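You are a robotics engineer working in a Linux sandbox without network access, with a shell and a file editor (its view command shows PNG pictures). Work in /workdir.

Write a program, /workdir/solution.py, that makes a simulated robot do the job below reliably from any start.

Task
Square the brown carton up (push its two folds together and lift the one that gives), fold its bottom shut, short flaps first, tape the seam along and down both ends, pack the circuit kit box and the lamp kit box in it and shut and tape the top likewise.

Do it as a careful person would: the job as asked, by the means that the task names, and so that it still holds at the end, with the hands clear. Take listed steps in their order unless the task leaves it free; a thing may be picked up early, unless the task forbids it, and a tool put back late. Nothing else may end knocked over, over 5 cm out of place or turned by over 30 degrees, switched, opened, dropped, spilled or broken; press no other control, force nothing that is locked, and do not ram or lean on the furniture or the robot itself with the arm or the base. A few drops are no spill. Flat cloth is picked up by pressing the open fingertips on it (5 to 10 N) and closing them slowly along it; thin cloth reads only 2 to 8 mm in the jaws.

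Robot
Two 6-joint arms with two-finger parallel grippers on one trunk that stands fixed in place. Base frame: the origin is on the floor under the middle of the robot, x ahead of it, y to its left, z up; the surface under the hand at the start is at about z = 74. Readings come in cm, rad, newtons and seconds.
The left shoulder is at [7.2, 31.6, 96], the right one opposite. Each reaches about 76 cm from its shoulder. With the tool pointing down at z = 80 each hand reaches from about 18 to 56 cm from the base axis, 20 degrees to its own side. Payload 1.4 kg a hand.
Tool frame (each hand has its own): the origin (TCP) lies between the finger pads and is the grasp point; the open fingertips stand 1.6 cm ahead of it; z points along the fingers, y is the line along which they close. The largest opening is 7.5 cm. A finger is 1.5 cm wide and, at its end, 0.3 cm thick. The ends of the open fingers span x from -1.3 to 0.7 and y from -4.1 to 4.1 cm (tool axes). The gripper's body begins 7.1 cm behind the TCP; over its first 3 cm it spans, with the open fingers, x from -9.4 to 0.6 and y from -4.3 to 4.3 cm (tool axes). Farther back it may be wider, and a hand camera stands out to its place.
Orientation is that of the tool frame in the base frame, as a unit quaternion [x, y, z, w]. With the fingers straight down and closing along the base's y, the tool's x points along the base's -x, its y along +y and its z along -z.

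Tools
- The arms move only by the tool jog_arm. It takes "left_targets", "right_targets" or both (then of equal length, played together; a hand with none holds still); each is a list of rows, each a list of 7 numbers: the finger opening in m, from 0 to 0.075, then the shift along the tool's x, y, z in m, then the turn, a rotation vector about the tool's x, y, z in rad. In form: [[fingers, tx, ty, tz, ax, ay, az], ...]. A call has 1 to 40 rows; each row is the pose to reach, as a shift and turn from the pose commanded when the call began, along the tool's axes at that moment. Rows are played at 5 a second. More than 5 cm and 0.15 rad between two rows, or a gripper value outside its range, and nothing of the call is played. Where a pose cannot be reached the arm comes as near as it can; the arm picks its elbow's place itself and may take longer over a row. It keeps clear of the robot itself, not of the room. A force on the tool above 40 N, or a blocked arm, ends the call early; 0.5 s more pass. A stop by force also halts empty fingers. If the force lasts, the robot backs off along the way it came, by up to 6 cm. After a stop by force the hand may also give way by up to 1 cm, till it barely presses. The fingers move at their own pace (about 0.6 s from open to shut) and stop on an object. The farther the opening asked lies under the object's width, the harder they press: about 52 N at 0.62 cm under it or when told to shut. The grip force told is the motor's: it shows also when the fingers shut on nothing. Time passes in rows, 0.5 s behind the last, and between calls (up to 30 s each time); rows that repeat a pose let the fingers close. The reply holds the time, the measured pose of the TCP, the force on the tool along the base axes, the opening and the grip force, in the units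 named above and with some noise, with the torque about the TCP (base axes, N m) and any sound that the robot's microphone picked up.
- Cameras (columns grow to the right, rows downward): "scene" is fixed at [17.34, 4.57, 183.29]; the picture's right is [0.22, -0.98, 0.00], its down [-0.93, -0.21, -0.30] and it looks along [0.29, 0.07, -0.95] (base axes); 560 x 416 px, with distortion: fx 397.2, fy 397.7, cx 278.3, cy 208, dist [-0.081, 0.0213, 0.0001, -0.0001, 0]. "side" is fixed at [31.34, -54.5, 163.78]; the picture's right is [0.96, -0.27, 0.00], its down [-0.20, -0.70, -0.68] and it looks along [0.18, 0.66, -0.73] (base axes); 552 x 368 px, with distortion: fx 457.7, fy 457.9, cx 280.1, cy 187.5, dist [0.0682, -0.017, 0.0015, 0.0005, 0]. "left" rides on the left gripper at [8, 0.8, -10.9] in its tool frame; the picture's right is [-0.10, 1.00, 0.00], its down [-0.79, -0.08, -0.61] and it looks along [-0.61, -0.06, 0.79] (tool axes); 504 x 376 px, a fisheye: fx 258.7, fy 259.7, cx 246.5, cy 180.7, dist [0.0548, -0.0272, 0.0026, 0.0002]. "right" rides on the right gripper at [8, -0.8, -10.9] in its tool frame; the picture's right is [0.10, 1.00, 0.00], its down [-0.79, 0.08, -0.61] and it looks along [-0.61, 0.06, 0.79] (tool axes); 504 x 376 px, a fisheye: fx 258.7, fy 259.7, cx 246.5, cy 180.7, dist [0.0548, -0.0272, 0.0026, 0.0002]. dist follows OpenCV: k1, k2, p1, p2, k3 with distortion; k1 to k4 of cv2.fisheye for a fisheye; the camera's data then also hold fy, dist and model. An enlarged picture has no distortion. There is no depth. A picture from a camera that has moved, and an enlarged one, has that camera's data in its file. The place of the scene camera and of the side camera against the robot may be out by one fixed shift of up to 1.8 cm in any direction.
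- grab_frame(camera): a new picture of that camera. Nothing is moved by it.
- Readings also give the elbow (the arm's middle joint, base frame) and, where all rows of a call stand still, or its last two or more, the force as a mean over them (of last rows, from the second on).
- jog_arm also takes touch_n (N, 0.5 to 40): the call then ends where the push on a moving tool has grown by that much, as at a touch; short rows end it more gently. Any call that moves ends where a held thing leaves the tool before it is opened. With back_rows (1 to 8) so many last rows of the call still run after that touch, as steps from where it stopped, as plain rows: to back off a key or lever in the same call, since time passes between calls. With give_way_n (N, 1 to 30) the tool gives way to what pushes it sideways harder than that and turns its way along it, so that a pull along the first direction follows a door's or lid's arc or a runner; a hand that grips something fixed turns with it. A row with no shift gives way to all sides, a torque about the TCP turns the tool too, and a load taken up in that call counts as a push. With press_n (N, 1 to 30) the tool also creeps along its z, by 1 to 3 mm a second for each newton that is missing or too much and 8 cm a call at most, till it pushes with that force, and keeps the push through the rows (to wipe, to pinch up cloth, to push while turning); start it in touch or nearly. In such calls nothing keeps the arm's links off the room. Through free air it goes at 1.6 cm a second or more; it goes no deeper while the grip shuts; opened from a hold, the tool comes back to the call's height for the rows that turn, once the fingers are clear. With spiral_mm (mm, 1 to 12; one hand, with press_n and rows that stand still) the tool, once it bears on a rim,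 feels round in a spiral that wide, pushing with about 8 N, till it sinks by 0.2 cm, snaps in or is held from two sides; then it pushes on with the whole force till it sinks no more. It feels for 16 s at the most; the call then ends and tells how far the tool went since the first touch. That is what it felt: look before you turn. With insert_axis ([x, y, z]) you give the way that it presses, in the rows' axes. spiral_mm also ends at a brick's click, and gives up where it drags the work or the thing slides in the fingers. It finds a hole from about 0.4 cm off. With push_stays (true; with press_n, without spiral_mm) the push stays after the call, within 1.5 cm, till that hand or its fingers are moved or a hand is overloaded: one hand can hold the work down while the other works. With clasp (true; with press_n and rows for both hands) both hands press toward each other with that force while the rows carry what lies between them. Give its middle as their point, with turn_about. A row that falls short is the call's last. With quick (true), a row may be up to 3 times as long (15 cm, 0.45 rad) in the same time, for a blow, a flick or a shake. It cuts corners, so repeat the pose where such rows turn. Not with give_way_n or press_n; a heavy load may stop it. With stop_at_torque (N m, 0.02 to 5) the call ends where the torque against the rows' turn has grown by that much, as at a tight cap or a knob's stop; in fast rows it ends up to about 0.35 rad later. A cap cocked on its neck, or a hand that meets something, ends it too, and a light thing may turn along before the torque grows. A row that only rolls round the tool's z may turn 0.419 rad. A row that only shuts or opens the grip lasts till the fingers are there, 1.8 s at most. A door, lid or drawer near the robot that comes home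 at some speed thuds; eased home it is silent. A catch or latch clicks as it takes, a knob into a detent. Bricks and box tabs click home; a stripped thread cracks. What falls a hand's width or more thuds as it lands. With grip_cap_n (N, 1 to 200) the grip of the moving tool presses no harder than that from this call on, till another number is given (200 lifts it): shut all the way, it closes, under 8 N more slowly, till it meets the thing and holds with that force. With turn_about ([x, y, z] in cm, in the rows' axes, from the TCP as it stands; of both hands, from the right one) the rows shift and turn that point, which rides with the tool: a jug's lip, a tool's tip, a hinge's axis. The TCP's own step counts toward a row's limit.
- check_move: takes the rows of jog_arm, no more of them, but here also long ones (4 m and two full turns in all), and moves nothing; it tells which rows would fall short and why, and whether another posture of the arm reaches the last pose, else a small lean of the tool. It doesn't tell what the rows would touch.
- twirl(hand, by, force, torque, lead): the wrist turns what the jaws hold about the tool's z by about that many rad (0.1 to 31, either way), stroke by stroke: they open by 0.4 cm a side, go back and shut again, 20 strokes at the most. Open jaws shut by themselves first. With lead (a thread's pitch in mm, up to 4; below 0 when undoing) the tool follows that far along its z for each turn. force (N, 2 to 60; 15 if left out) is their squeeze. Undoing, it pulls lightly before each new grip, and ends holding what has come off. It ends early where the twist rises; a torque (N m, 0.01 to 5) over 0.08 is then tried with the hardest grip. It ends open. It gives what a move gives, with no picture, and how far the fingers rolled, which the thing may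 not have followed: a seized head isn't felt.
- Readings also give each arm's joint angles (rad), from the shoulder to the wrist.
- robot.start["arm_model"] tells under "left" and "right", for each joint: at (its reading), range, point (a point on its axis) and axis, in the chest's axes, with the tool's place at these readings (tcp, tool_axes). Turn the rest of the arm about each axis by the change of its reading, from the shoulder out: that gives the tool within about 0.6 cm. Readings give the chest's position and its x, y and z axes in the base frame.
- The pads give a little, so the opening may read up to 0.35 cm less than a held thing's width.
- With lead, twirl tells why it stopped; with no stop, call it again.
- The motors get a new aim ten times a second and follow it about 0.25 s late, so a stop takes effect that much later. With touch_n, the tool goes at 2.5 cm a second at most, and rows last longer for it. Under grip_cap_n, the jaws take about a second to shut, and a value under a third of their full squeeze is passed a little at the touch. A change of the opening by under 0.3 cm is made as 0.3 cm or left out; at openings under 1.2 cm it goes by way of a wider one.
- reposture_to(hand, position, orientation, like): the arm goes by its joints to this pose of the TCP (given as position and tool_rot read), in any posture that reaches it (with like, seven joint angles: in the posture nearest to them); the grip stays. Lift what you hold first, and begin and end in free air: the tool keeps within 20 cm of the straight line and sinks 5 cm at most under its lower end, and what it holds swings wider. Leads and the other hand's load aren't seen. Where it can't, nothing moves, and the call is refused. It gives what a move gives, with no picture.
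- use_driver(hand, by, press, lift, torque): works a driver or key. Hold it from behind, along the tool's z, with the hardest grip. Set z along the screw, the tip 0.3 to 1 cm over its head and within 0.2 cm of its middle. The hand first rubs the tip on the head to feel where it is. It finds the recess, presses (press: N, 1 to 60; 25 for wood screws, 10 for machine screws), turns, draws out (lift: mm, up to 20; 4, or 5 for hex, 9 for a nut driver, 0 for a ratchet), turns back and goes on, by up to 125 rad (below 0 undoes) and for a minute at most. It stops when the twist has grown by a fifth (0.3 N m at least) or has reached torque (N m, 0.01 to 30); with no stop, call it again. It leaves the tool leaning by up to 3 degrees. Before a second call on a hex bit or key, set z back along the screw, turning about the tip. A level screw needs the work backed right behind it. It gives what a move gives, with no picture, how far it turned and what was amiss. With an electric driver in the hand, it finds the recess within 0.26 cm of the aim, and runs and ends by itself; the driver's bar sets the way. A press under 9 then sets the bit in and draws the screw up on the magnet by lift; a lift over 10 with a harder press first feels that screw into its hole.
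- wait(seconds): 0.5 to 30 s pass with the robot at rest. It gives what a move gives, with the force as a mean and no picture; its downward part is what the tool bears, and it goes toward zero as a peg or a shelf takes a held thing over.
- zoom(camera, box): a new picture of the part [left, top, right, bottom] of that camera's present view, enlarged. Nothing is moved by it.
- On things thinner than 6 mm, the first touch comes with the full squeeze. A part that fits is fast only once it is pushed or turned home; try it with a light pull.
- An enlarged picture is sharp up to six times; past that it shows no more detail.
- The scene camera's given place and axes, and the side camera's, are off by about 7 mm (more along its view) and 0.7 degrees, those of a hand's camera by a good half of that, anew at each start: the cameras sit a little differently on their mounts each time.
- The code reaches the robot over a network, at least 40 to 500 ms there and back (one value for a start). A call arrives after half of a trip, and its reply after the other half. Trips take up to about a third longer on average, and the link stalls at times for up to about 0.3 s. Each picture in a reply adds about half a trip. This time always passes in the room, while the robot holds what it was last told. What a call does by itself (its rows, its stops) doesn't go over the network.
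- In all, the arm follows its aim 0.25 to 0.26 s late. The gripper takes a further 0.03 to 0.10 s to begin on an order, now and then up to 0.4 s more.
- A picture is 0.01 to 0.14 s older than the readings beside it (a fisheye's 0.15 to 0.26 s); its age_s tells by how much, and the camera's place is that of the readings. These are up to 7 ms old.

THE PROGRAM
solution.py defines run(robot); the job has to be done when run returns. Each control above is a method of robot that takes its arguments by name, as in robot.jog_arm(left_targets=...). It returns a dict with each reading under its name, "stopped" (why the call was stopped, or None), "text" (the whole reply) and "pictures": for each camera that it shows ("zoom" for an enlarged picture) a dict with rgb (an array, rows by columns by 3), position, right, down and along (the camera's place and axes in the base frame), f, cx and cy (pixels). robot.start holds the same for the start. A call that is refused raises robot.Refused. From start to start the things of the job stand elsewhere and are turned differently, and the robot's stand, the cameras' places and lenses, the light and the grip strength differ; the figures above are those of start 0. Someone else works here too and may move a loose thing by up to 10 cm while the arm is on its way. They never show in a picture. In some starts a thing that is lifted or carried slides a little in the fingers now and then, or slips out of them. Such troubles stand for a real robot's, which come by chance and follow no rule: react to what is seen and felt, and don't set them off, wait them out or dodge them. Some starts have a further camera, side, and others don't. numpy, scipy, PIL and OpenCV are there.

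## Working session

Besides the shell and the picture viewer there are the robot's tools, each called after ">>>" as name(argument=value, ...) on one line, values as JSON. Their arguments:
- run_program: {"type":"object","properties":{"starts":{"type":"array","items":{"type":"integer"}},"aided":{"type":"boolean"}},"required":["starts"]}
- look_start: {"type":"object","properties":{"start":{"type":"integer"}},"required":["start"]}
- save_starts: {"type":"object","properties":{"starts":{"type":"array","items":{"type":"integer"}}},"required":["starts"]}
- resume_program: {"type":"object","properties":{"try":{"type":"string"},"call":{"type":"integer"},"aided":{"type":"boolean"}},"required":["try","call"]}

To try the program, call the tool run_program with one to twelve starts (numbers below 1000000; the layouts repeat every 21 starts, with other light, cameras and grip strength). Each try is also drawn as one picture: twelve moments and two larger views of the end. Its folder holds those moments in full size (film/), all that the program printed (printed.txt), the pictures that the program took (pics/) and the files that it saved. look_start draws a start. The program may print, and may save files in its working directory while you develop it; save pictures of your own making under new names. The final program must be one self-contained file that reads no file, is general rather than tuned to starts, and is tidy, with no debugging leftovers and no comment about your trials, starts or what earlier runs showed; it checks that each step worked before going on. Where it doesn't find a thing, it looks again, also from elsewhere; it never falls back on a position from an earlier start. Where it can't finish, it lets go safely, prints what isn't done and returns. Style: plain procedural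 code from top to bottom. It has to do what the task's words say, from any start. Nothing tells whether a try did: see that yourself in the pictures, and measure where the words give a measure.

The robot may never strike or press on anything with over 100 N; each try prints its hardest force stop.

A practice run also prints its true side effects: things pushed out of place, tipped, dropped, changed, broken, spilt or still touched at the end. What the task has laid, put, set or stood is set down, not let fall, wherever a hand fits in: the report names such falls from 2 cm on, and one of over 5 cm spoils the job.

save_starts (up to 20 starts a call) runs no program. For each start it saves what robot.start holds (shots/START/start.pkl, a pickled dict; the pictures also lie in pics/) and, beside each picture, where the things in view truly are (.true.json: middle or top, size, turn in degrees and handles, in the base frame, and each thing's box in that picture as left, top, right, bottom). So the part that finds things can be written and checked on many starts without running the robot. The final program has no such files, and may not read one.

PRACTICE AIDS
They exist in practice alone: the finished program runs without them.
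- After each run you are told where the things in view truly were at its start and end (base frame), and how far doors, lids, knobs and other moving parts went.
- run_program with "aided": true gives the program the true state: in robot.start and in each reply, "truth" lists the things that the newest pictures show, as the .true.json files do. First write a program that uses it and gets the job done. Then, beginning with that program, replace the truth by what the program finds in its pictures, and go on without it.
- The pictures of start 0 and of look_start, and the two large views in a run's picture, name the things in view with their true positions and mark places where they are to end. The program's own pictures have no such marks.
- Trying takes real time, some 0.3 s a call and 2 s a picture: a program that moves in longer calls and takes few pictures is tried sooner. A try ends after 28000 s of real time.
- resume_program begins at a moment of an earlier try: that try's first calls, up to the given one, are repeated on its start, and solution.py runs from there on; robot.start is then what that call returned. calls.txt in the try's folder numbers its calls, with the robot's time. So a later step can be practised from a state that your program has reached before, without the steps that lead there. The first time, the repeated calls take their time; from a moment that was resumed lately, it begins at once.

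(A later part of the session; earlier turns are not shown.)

```bash
cd /workdir && ls && cat src/ORDER && wc -l src/*.py && cat mk.sh
```

```text
all.sh
ba1.py
ba2.py
ba3.py
ba4.py
ba5.py
dry.py
e101.py
e43.py
e44.py
e45.py
e46.py
e47.py
e48.py
e49.py
e50.py
e51.py
e52.py
e53.py
e54.py
e60.py
e61.py
e62.py
e63.py
e64.py
ev.sh
last.sh
lay.py
lay2.py
lay3.py
layouts.pkl
lg.sh
map.py
mk.sh
mont.py
none.py
old
packs.py
pics
rect.py
runs
s1.py
sheet.py
shots
solution.py
squeezes.py
src
start0
strips.py
sub.py
t1.py
t2.py
t3.py
tapes.py
top.py
tr.py
v
kin.py motion.py sight.py dev.py kits.py square.py fold.py tape.py pack.py steps.py
   114 src/dev.py
   166 src/fold.py
   233 src/kin.py
   171 src/kits.py
   180 src/motion.py
   244 src/pack.py
   408 src/sight.py
   227 src/square.py
   122 src/steps.py
   275 src/tape.py
  2140 total
#!/bin/bash
python3 - "$@" <<'P'
import sys,pickle,base64,os,numpy as np
a=sys.argv[1:]; res=None
if len(a)>1:
    with open(a[1]+'/states.pkl','rb') as f:
        while True:
            try: st=pickle.load(f)
            except EOFError: break
            if st['n']==int(a[2]): res=base64.b64encode(pickle.dumps(st)).decode()
    assert res
src=''.join(open('src/'+f).read() for f in open('src/ORDER').read().split())+open(a[0]).read()
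st=a[1].split('start')[-1] if len(a)>1 else None
side=pickle.load(open(f'shots/{st}/start.pkl','rb'))['pictures'].get('side') if st and os.path.exists(f'shots/{st}') else None
src+=f'\nSIDE0={side and {k:np.array(v).tolist() for k,v in side.items() if k!="rgb"}!r}'
src+=f'\nRESUME={res!r}\n_run=run\ndef run(robot):\n    try: _run(robot)\n    finally: record()\n'
compile(src,'solution.py','exec'); open('solution.py','w').write(src)
P
st=${2##*start}; [ -z "$NODRY" ] && timeout 300 python3 dry.py ${st:-${ST:-2}} 2>&1 | tail -${DN:-25}
true
```

```bash
cd /workdir && cat src/sight.py
```

```text
# ---------------------------------------------------------------- seeing

MOUNT = {camera: np.eye(4) for camera in ("left", "right", "scene")}
TINT = {}
GREEN = np.array([-0.21, -0.145])
COLOUR = {"card": (0.22, -0.33), "yellow": (0.1, -0.9), "purple": (0.4, 0.33), "red": (0.8, -0.1), "orange": (0.35, -0.85)}
WIDE = np.array([[400.0, 0, 560], [0, 400, 340], [0, 0, 1]])
GRID = np.mgrid[15:105:0.5, -75:75:0.5].transpose(1, 2, 0)
PARK = (24, 48, 99, 0, 85, 0)
VIEWS = [(30, 28, 103, -35, 20, -100), (45, 12, 95, -100, 20, -100), (45, 18, 90, -95, 58, 0), (55, 30, 90, 20, 40, -70),
         (27, 17, 90, 15, 60, 25), (48, 15, 95, -5, 20, 100), (45, 12, 90, -40, 20, 100), (25, 20, 90, -10, 80, 90)]
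LOOKOUTS = [(33, 42, 103, 10, 72, 0), (36, 28, 103, -20, 72, 0), (33, 18, 103, -45, 72, 0)]


def block(low, high):
    """The six faces of a cuboid."""
    cube = [np.roll([s, a, b], k) for k in range(3) for s in (-1, 1) for a, b in ((-1, -1), (-1, 1), (1, 1), (1, -1))]
    return (np.add(low, high) + np.reshape(cube, (6, 4, 3)) * np.subtract(high, low)) / 2


def drum(x, y, radius, low, high):
    """The faces of an upright cylinder."""
    half = radius * np.tan(np.pi / 16)
    return np.vstack([at(frame([x, y, 0], rot("z", a)), block([-radius, -half, low], [radius, half, high])) for a in np.arange(0, 180, 22.5)])


KIT = block([-7.95, -2.35, 0], [7.95, 2.35, 6.45])
SHAPES = {
    "carton": {"card": np.vstack([block([-18.4, -12.7, 0], [3.5, 12.7, 0.35]), block([3.5, -12.45, 0.3], [18.4, 12.45, 0.7]),
                                       block([-18.4, -12.45, 0.35], [-3.5, 12.45, 0.8]), block([-3.5, -12.7, 0.9], [18.4, 12.7, 1.25])])},
    "circuit kit box": {"purple": KIT},
    "lamp kit box": {"yellow": KIT},
    "tape gun": {"orange": drum(-10.7, 6.2, 5.3, 0.6, 5.4), "red": block([-29.5, 2.6, 1.4], [-16.8, 4.6, 4.5])},
}
PLACE = {}


def placed(x, y, yaw, z=0.0):
    return frame([x, y, TABLE + z], rot("z", yaw))


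def place_of(T):
    return np.array([T[0, 3], T[1, 3], np.degrees(np.arctan2(T[1, 0], T[0, 0]))])


def moved(shape, place):
    return [(colour, at(placed(*place), faces)) for colour, faces in shape.items()]


def mirrored(hand, x, y, z, heading, down, roll):
    """A pose that is written for the left hand, for either hand."""
    side = 1 if hand == "left" else -1
    return frame([x, side * y, z], tool(side * heading, down, side * roll))


def lens(shot):
    return np.array([[shot["f"], 0, shot["cx"]], [0, shot.get("fy", shot["f"]), shot["cy"]], [0, 0, 1]])


def given_pose(shot):
    return frame(shot["position"], Rotation.from_matrix(np.column_stack([shot["right"], shot["down"], shot["along"]])).as_matrix())


def eye(picture):
    """Where the camera of a picture truly stood."""
    camera = picture["camera"]
    carrier = true_pose(camera, picture["q"]) if camera in HANDS else np.eye(4)
    return carrier @ picture["seat"] @ MOUNT[camera]


def project(picture, points):
    p = at(inv(picture["eye"]), points) @ picture["lens"].T
    return np.clip(p[..., :2] / np.maximum(p[..., 2:], 1e-3), -1e4, 1e4)


def look(camera="scene", centre=None, reach=25.0):
    """A new picture without distortion: of a hand's camera, of the whole scene, or of the scene round a point."""
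    if camera in HANDS:
        shot = call("grab_frame", camera=camera)["pictures"][camera]
        rgb = cv2.fisheye.undistortImage(shot["rgb"], lens(shot), np.array(shot["dist"], float), Knew=WIDE, new_size=(1120, 700))
        picture = {"rgb": rgb, "lens": WIDE, "seat": inv(ARM[camera]["read"]) @ given_pose(shot), "q": ARM[camera]["q"]}
    else:
        whole = STATE["scene"]
        box = size = np.array([0, 0, *whole["size"]])
        if centre is not None:
            middle = project({"eye": given_pose(whole), "lens": lens(whole)}, centre)
            half = whole["f"] * reach / np.linalg.norm(np.subtract(centre, whole["position"]))
            middle = np.clip(middle, half / 2, size[2:] - half / 2)
            box = np.clip(np.r_[middle - half, middle + half], 0, np.tile(size[2:], 2))
        shot = call("zoom", camera=camera, box=[int(b) for b in box])["pictures"]["zoom"]
        picture = {"rgb": shot["rgb"], "lens": lens(shot), "seat": given_pose(shot)}
    logs = np.log(cv2.GaussianBlur(picture["rgb"].astype(np.float32), (0, 0), 1.0) + 4)
    picture.update(camera=camera, chroma=logs[..., ::2] - logs[..., 1:2])
    picture["eye"] = eye(picture)
    return picture


def learn_tints(pictures):
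    """Each camera's colour cast, from how it shows the green table."""
    for camera in {p["camera"] for p in pictures}:
        colours = np.vstack([p["chroma"][::4, ::4][p["rgb"][::4, ::4, 1] > 45] for p in pictures if p["camera"] == camera])
        TINT[camera] = np.median(colours[colours[:, 0] < np.percentile(colours[:, 0], 8) + 0.06], axis=0) - GREEN


def likeness(picture, colour):
    """+1 where a picture shows a colour, -1 where it shows the table, 0 elsewhere."""
    if colour not in picture:
        axis = np.array(COLOUR[colour]) - GREEN
        x = picture["chroma"] - TINT[picture["camera"]] - GREEN
        along, beside = x @ (axis / (axis @ axis)), x @ unit([axis[1], -axis[0]])
        near = (np.abs(beside) < 0.11 + 0.12 * np.clip(along, 0, 2) * np.linalg.norm(axis)) & (along < 2) & (picture["rgb"].max(2) > 12)
        picture[colour] = (np.clip(2 * along - 1, -1, 1) * near).astype(np.float32)
    return picture[colour]


def sample(picture, colour, points):
    """The likeness to a colour that a picture shows at a two-dimensional array of points."""
    return cv2.remap(likeness(picture, colour), project(picture, points).astype(np.float32), None, cv2.INTER_LINEAR)


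def top_view(picture, colour, height):
    return sample(picture, colour, np.dstack([GRID, np.full(GRID.shape[:2], TABLE + height)]))


def search(pictures, shape, yaws):
    """The place on the table where the footprint of a shape suits the pictures best."""
    views = {colour: sum(top_view(p, colour, 0.7 * faces[..., 2].max()) for p in pictures) for colour, faces in shape.items()}
    best = (-np.inf,)
    for yaw in yaws:
        score = 0
        for colour, faces in moved(shape, (0, 0, yaw)):
            inside = np.zeros((129, 129), np.float32)
            for quad in faces:
                cv2.fillConvexPoly(inside, np.rint(2 * quad[:, 1::-1] + 64).astype(np.int32), 1)
            ring = cv2.dilate(inside, np.ones((9, 9))) - inside
            score = score + cv2.filter2D(views[colour], -1, inside / inside.sum() - 0.5 * ring / ring.sum(), borderType=cv2.BORDER_CONSTANT)
        best = max(best, (score.max(), *GRID.reshape(-1, 2)[score.argmax()], yaw))
    return np.array(best[1:])


def dots(faces):
    """Points along the sides of faces."""
    s = np.linspace(0.05, 0.95, 10)[:, None, None, None]
    return (faces * (1 - s) + np.roll(faces, -1, axis=1) * s).reshape(-1, 3)


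def outline(picture, colour, faces, reach):
    """The dots of some faces that are seen on their outline, the outward normals there, how far out the outline is seen
    (in pixels) and how many dots nothing else hides."""
    corners, points = project(picture, faces), project(picture, dots(faces))
    size = np.array(picture["rgb"].shape[1::-1])
    ahead = (at(inv(picture["eye"]), faces)[..., 2] > 3).all(1)
    mask = np.zeros(size[::-1], np.float32)
    for quad in corners[ahead]:
        cv2.fillConvexPoly(mask, (16 * quad).astype(np.int32), 1, shift=4)
    side = np.roll(corners, -1, axis=1) - corners
    normal = side[..., ::-1] * [1, -1] / (np.linalg.norm(side, axis=2, keepdims=True) + 1e-9)
    normal *= np.sign((normal * (corners - corners.mean(1, keepdims=True))).sum(2, keepdims=True)) * ahead[:, None, None]
    normal = np.tile(normal.reshape(-1, 2), (10, 1))

    def profile(image, index, steps):
        xy = (points[index, None] + normal[index, None] * steps[:, None]).astype(np.float32)
        return cv2.remap(image, xy, None, cv2.INTER_LINEAR) if len(index) else xy[..., 0]

    index = np.flatnonzero(((points > 2) & (points < size - 3)).all(1) & normal.any(1))
    index = index[profile(mask, index, np.array([1.5, 5.0])).max(1) < 0.3]
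    index = index[np.unique((points[index] // 7) @ [1, 1000], return_index=True)[1]]
    sums = np.pad(profile(likeness(picture, colour), index, np.arange(-reach - 5, reach + 5) + 0.5).cumsum(1), ((0, 0), (1, 0)))
    inner, outer = sums[:, 5:-5] - sums[:, :-10], sums[:, 10:] - sums[:, 5:-5]
    best = (inner - outer - 0.02 * np.abs(np.arange(-reach, reach + 1))).argmax(1)
    plain = (np.abs(sums[:, reach + 4] - sums[:, reach]) > 2.2) & (np.abs(sums[:, reach + 10] - sums[:, reach + 6]) > 2.2)
    inner, outer = inner[np.arange(len(best)), best], outer[np.arange(len(best)), best]
    seen = (inner > 1.8) & (outer < -1.8)
    return index[seen], normal[index[seen]], (best - reach + (inner + outer) / 2)[seen], np.sum(seen | plain)


def fit(pictures, model, guess, spread, reaches=(40, 25, 15, 8, 5)):
    """Fit the numbers of a model, which gives colours and faces, to the outlines in some pictures.

    Gives the numbers, their uncertainties and the share of the outlines that is seen where the model has it.
    """
    values, spread = np.array(guess, float), np.array(spread, float)

    def across(values, found):
        points = [dots(faces) for _, faces in model(values)]
        return np.concatenate([(project(p, P[f[0]]) * f[1]).sum(1) for (p, P), f in zip(itertools.product(pictures, points), found)])

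    for reach in reaches:
        found = [outline(p, *part, reach) for p, part in itertools.product(pictures, model(values))]
        off, now = np.concatenate([f[2] for f in found]), across(values, found)
        J = 100 * np.array([across(values + d, found) - now for d in np.diag(spread / 100)]).T
        change = np.zeros(len(values))
        for _ in range(5):
            weighted = J.T * 0.15 / ((reach / 5) ** 2 + (off - J @ change) ** 2)
            doubt = np.linalg.inv(weighted @ J + np.eye(len(values)))
            change = doubt @ (weighted @ off - (values - guess) / spread)
        values += change * spread
    model(values)
    return values, np.sqrt(np.diag(doubt)) * spread, np.sum(np.abs(off - J @ change) < 2.5) / max(1, sum(f[3] for f in found))


def locate(pictures, shape, guess, loose=1.0):
    """The place of a shape near a guess, or None if the pictures do not bear it out."""
    place, doubt, share = fit(pictures, lambda v: moved(shape, v), guess, [5, 5, 15])
    if os.environ.get("V") or share < .65: print("  locate", list(shape), f1(doubt, 2), round(share, 2)) #D
    return place if share > 0.5 and (doubt / loose < [0.25, 0.25, 1.3]).all() else None


def survey(picture):
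    """Map how far each place on the table is from its edge, or from anything on it but the things of the job."""
    free = (top_view(picture, "card", 0) < -0.3).astype(np.uint8)
    taken, lens_at = np.zeros_like(free), picture["eye"][:3, 3]
    for name, place in PLACE.items():
        points = np.vstack([faces for _, faces in moved(SHAPES[name], place)]).reshape(-1, 3) - lens_at
        shadow = lens_at + points * (TABLE - lens_at[2]) / points[:, 2:]
        cv2.fillConvexPoly(taken, cv2.convexHull(np.rint(2 * (shadow[:, :2] - GRID[0, 0])[:, ::-1]).astype(np.int32)), 1)
    _, labels, sizes, _ = cv2.connectedComponentsWithStats(cv2.erode(free, np.ones((5, 5))))
    wide = ((labels > 0) & (sizes[labels, cv2.CC_STAT_AREA] > 400)).astype(np.uint8)
    table = cv2.fillConvexPoly(np.zeros_like(free), cv2.convexHull(cv2.findNonZero(wide)), 1)
    free = cv2.medianBlur(free | cv2.dilate(taken, np.ones((5, 5))) & cv2.dilate(table, np.ones((5, 5))), 5)
    STATE["room"] = (cv2.distanceTransform(free, cv2.DIST_L2, 5) - cv2.distanceTransform(1 - free, cv2.DIST_L2, 5)) / 2


def rim(T, x, y):
    """Points all over a level rectangle with these half sizes."""
    return at(T, np.mgrid[-x:x:9j, -y:y:5j, 0:1].reshape(3, -1).T)


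def room(points):
    """How far the outermost of some points is inside the free part of the table."""
    index = np.clip(np.rint(2 * (points[:, :2] - GRID[0, 0])).astype(int), 0, np.array(GRID.shape[:2]) - 1)
    return STATE["room"][index[:, 0], index[:, 1]].min()


def set_errors(errors, pictures):
    """Put errors into the model: per arm those of its joints, stand and camera, then the scene camera's and the table's height."""
    for hand, e in zip(HANDS, errors[:36].reshape(2, 3, 6)):
        ARM[hand].update(zero=e[0].copy(), stand=frame(BASE[hand] + errors[42] * UP) @ twist(e[1]) @ frame(-BASE[hand]))
        MOUNT[hand] = twist(e[2])
    MOUNT["scene"] = twist(errors[36:42])
    for picture in pictures:
        picture["eye"] = eye(picture)


def adjust(pictures, names):
    """Fit the errors of the arms and cameras, and the places of some things, to the pictures."""
    def model(values):
        set_errors(values[:43], pictures)
        return [part for name, place in zip(names, values[43:].reshape(-1, 3)) for part in moved(SHAPES[name], place)]

    arm = [0.045] * 6 + [0.5, 0.5, 0.3, 0.007, 0.007, 0.002] + [0.3] * 3 + [0.008] * 3
    spread = arm * 2 + [1.3] * 3 + [0.014] * 3 + [0.7] + [4, 4, 8] * len(names)
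    values, _, share = fit(pictures, model, np.r_[np.zeros(43), np.ravel([PLACE[name] for name in names])], spread, (80, 50, 30, 20, 12, 8, 5, 4))
    PLACE.update(zip(names, values[43:].reshape(-1, 3)))
    return share


# ---------------------------------------------------------------- getting about

def bounds(name, place=None):
    """The pose and half sizes of the box round a thing."""
    points = np.vstack(list(SHAPES[name].values())).reshape(-1, 3)
    low, high = points.min(0), points.max(0)
    return placed(*(PLACE[name] if place is None else place)) @ frame((low + high) / 2), (high - low) / 2


def look_at(name, place=None):
    box, half = bounds(name, place)
    return look("scene", box[:3, 3], np.linalg.norm(half) + 7)


def boxes_of(name):
    if name != "tape gun":
        return [bounds(name)]
    parts = (([-10.7, 6.2], [4.9, 4.9]), ([-22, 3.6], [7.5, 1.2]), ([-4, 1.5], [5.5, 3]))
    return [(placed(*PLACE[name]) @ frame([*middle, 2.9]), np.array([*half, 2.9])) for middle, half in parts]


def obstacles(*but):
    return [box for name in PLACE if name not in but for box in boxes_of(name)]


def distance(points, boxes):
    """How far the nearest of some points is from the nearest of some boxes."""
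    return min([np.inf] + [gap_to(np.c_[points, np.zeros(len(points))], *box).min() for box in boxes])


def raised(hand, T, by):
    """A pose lifted by that much, or as near to it as the arm gets."""
    if not by:
        return T
    inward = unit((BASE[hand] - T[:3, 3]) * [1, 1, 0])
    for back in np.arange(0, 15, 0.5):
        q = reading_for(hand, frame(by * UP + back * inward) @ T)[0]
        if q[2] > LOW[2] + 0.1:
            break
    return true_pose(hand, np.clip(q, LOW + 0.1, HIGH - 0.1))


def free_way(hand, B, opening):
    """Waypoints from where a hand is to a pose, over whatever stands in the way."""
    A, routes = ARM[hand]["aim"], []
    for up, down in sorted(itertools.product((0, 4, 9, 15), repeat=2), key=sum):
        route = [raised(hand, A, up)] + swing(hand, raised(hand, A, up), raised(hand, B, down), 8)
        routes.append((min(clear(hand, T, max(opening, ARM[hand]["grip"]), obstacles()) for T in route), route))
        if routes[-1][0] > 2.5:
            break
    route = max(routes, key=lambda r: r[0])[1]
    return [route[0]] + [(T, opening) for T in route[1:] + [B]]


def travel(**goals):
    """Bring hands to (pose, opening) through free air; if they are held up on the way, go on from higher up."""
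    for _ in range(3):
        move(**{hand: free_way(hand, *goal) for hand, goal in goals.items()}, step=4.2, turn=0.125, hold=1, fresh=True)
        behind = [hand for hand, (B, _) in goals.items() if apart(ARM[hand]["aim"], B)[0] > 4]
        if not behind:
            return
        move(**{hand: raised(hand, ARM[hand]["aim"], 6) for hand in behind}, step=1)
    raise Stuck("a hand's way is blocked")


def park(*hands):
    travel(**{hand: (mirrored(hand, *PARK), 0) for hand in hands})
    for hand in hands:
        if ARM[hand].get("lost") or np.linalg.norm(miss(hand)) > 2.5:
            resync(hand)


def find(name, hands=HANDS):
    """Look for a thing: where it was, then all over the table, then with the given hands out of the way and through their cameras."""
    shape, yaws = SHAPES[name], np.arange(-180, 180 if name == "tape gun" else 0, 6)
    last = PLACE.get(name)
    for stage in range(4 if hands else 2):
        if stage == 0 and last is not None:
            place = locate([look_at(name)], shape, last)
        else:
            pictures = []
            if stage == 3:
                for view in LOOKOUTS:
                    travel(**{hand: (mirrored(hand, *view), 0) for hand in hands})
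                    pictures += [look(hand) for hand in hands]
            if stage >= 2:
                park(*hands)
            guess = search(pictures + [look()], shape, yaws)
            place = locate(pictures + [look_at(name, guess)], shape, guess)
        if place is not None:
            if name != "tape gun":
                place[2] += 180 * np.round(((-90 if last is None else last[2]) - place[2]) / 180)
            PLACE[name] = place
            return placed(*place)
    raise Stuck(f"the {name} is not to be seen")


def take_stock(hands=HANDS):
    """Find again each loose thing whose colour shows beside its place; tell whether one has been moved."""
    if DRY: return False #D
    picture, before = look(), dict(PLACE)
    for name in sorted(PLACE.keys() - {"carton"}):
        colour, faces = next(iter(SHAPES[name].items()))
        points = np.dstack([GRID, np.full(GRID.shape[:2], TABLE + faces[..., 2].max())])
        shown = cv2.erode((sample(picture, colour, points) > 0.3).astype(np.uint8), np.ones((2, 2)))
        own = at(inv(placed(*PLACE[name])), points[shown > 0])
        beside = np.maximum(faces.min((0, 1)) - own, own - faces.max((0, 1)))[:, :2].max(1)
        if np.sum((beside > 3) & (beside < 13)) > 20:
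            print(f"[{S['n']}] strayed", name, np.sum((beside > 3) & (beside < 13))) #D
            with contextlib.suppress(Stuck):
                find(name, hands)
    return any((np.abs(PLACE[name] - place) > [1.5, 1.5, 8]).any() for name, place in before.items())


def calibrate():
    """Find the things, and the errors of the arms and cameras, by looking at the things from many sides."""
    names = ["carton", "circuit kit box", "lamp kit box"]
    park(*HANDS)
    for _ in range(3):
        pictures = [look()]
        learn_tints(pictures)
        for name in names:
            pictures.append(look("scene", find(name)[:3, 3], 26 if name == "carton" else 16))
        for views in zip(VIEWS, VIEWS[::-1]):
            move(**{hand: swing(hand, ARM[hand]["aim"], mirrored(hand, *view), 6) for hand, view in zip(HANDS, views)}, step=4.5, turn=0.14, hold=2)
            pictures += [look(hand) for hand in HANDS]
        park(*HANDS)
        before = [PLACE[name] for name in names]
        if max(np.abs(at(find(name), [8, 0, 0]) - at(placed(*place), [8, 0, 0])).max() for name, place in zip(names, before)) > 0.6:
            continue
        learn_tints(pictures)
        share = adjust(pictures, names)
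        for hand, arm in ARM.items():
            arm.update(pose=true_pose(hand, arm["q"]), aim=true_pose(hand, joints(hand, arm["sent"])[0]))
        if share > 0.5:
            gun = locate(pictures, SHAPES["tape gun"], search(pictures, SHAPES["tape gun"], range(-180, 180, 6)))
            PLACE["tape gun"] = gun if gun is not None else place_of(find("tape gun"))
            survey(pictures[0])
            return
    raise Stuck("the cameras do not agree on where the things are")


def begin(robot):
    whole = robot.start["pictures"]["scene"]
    STATE.update(robot=robot, packed=[], scene={**whole, "rgb": None, "size": whole["rgb"].shape[1::-1]})
    note(robot.start)
    for hand in HANDS:
        adopt(hand, ARM[hand]["read"])
        ARM[hand]["grip"] = ARM[hand]["gap"]
```

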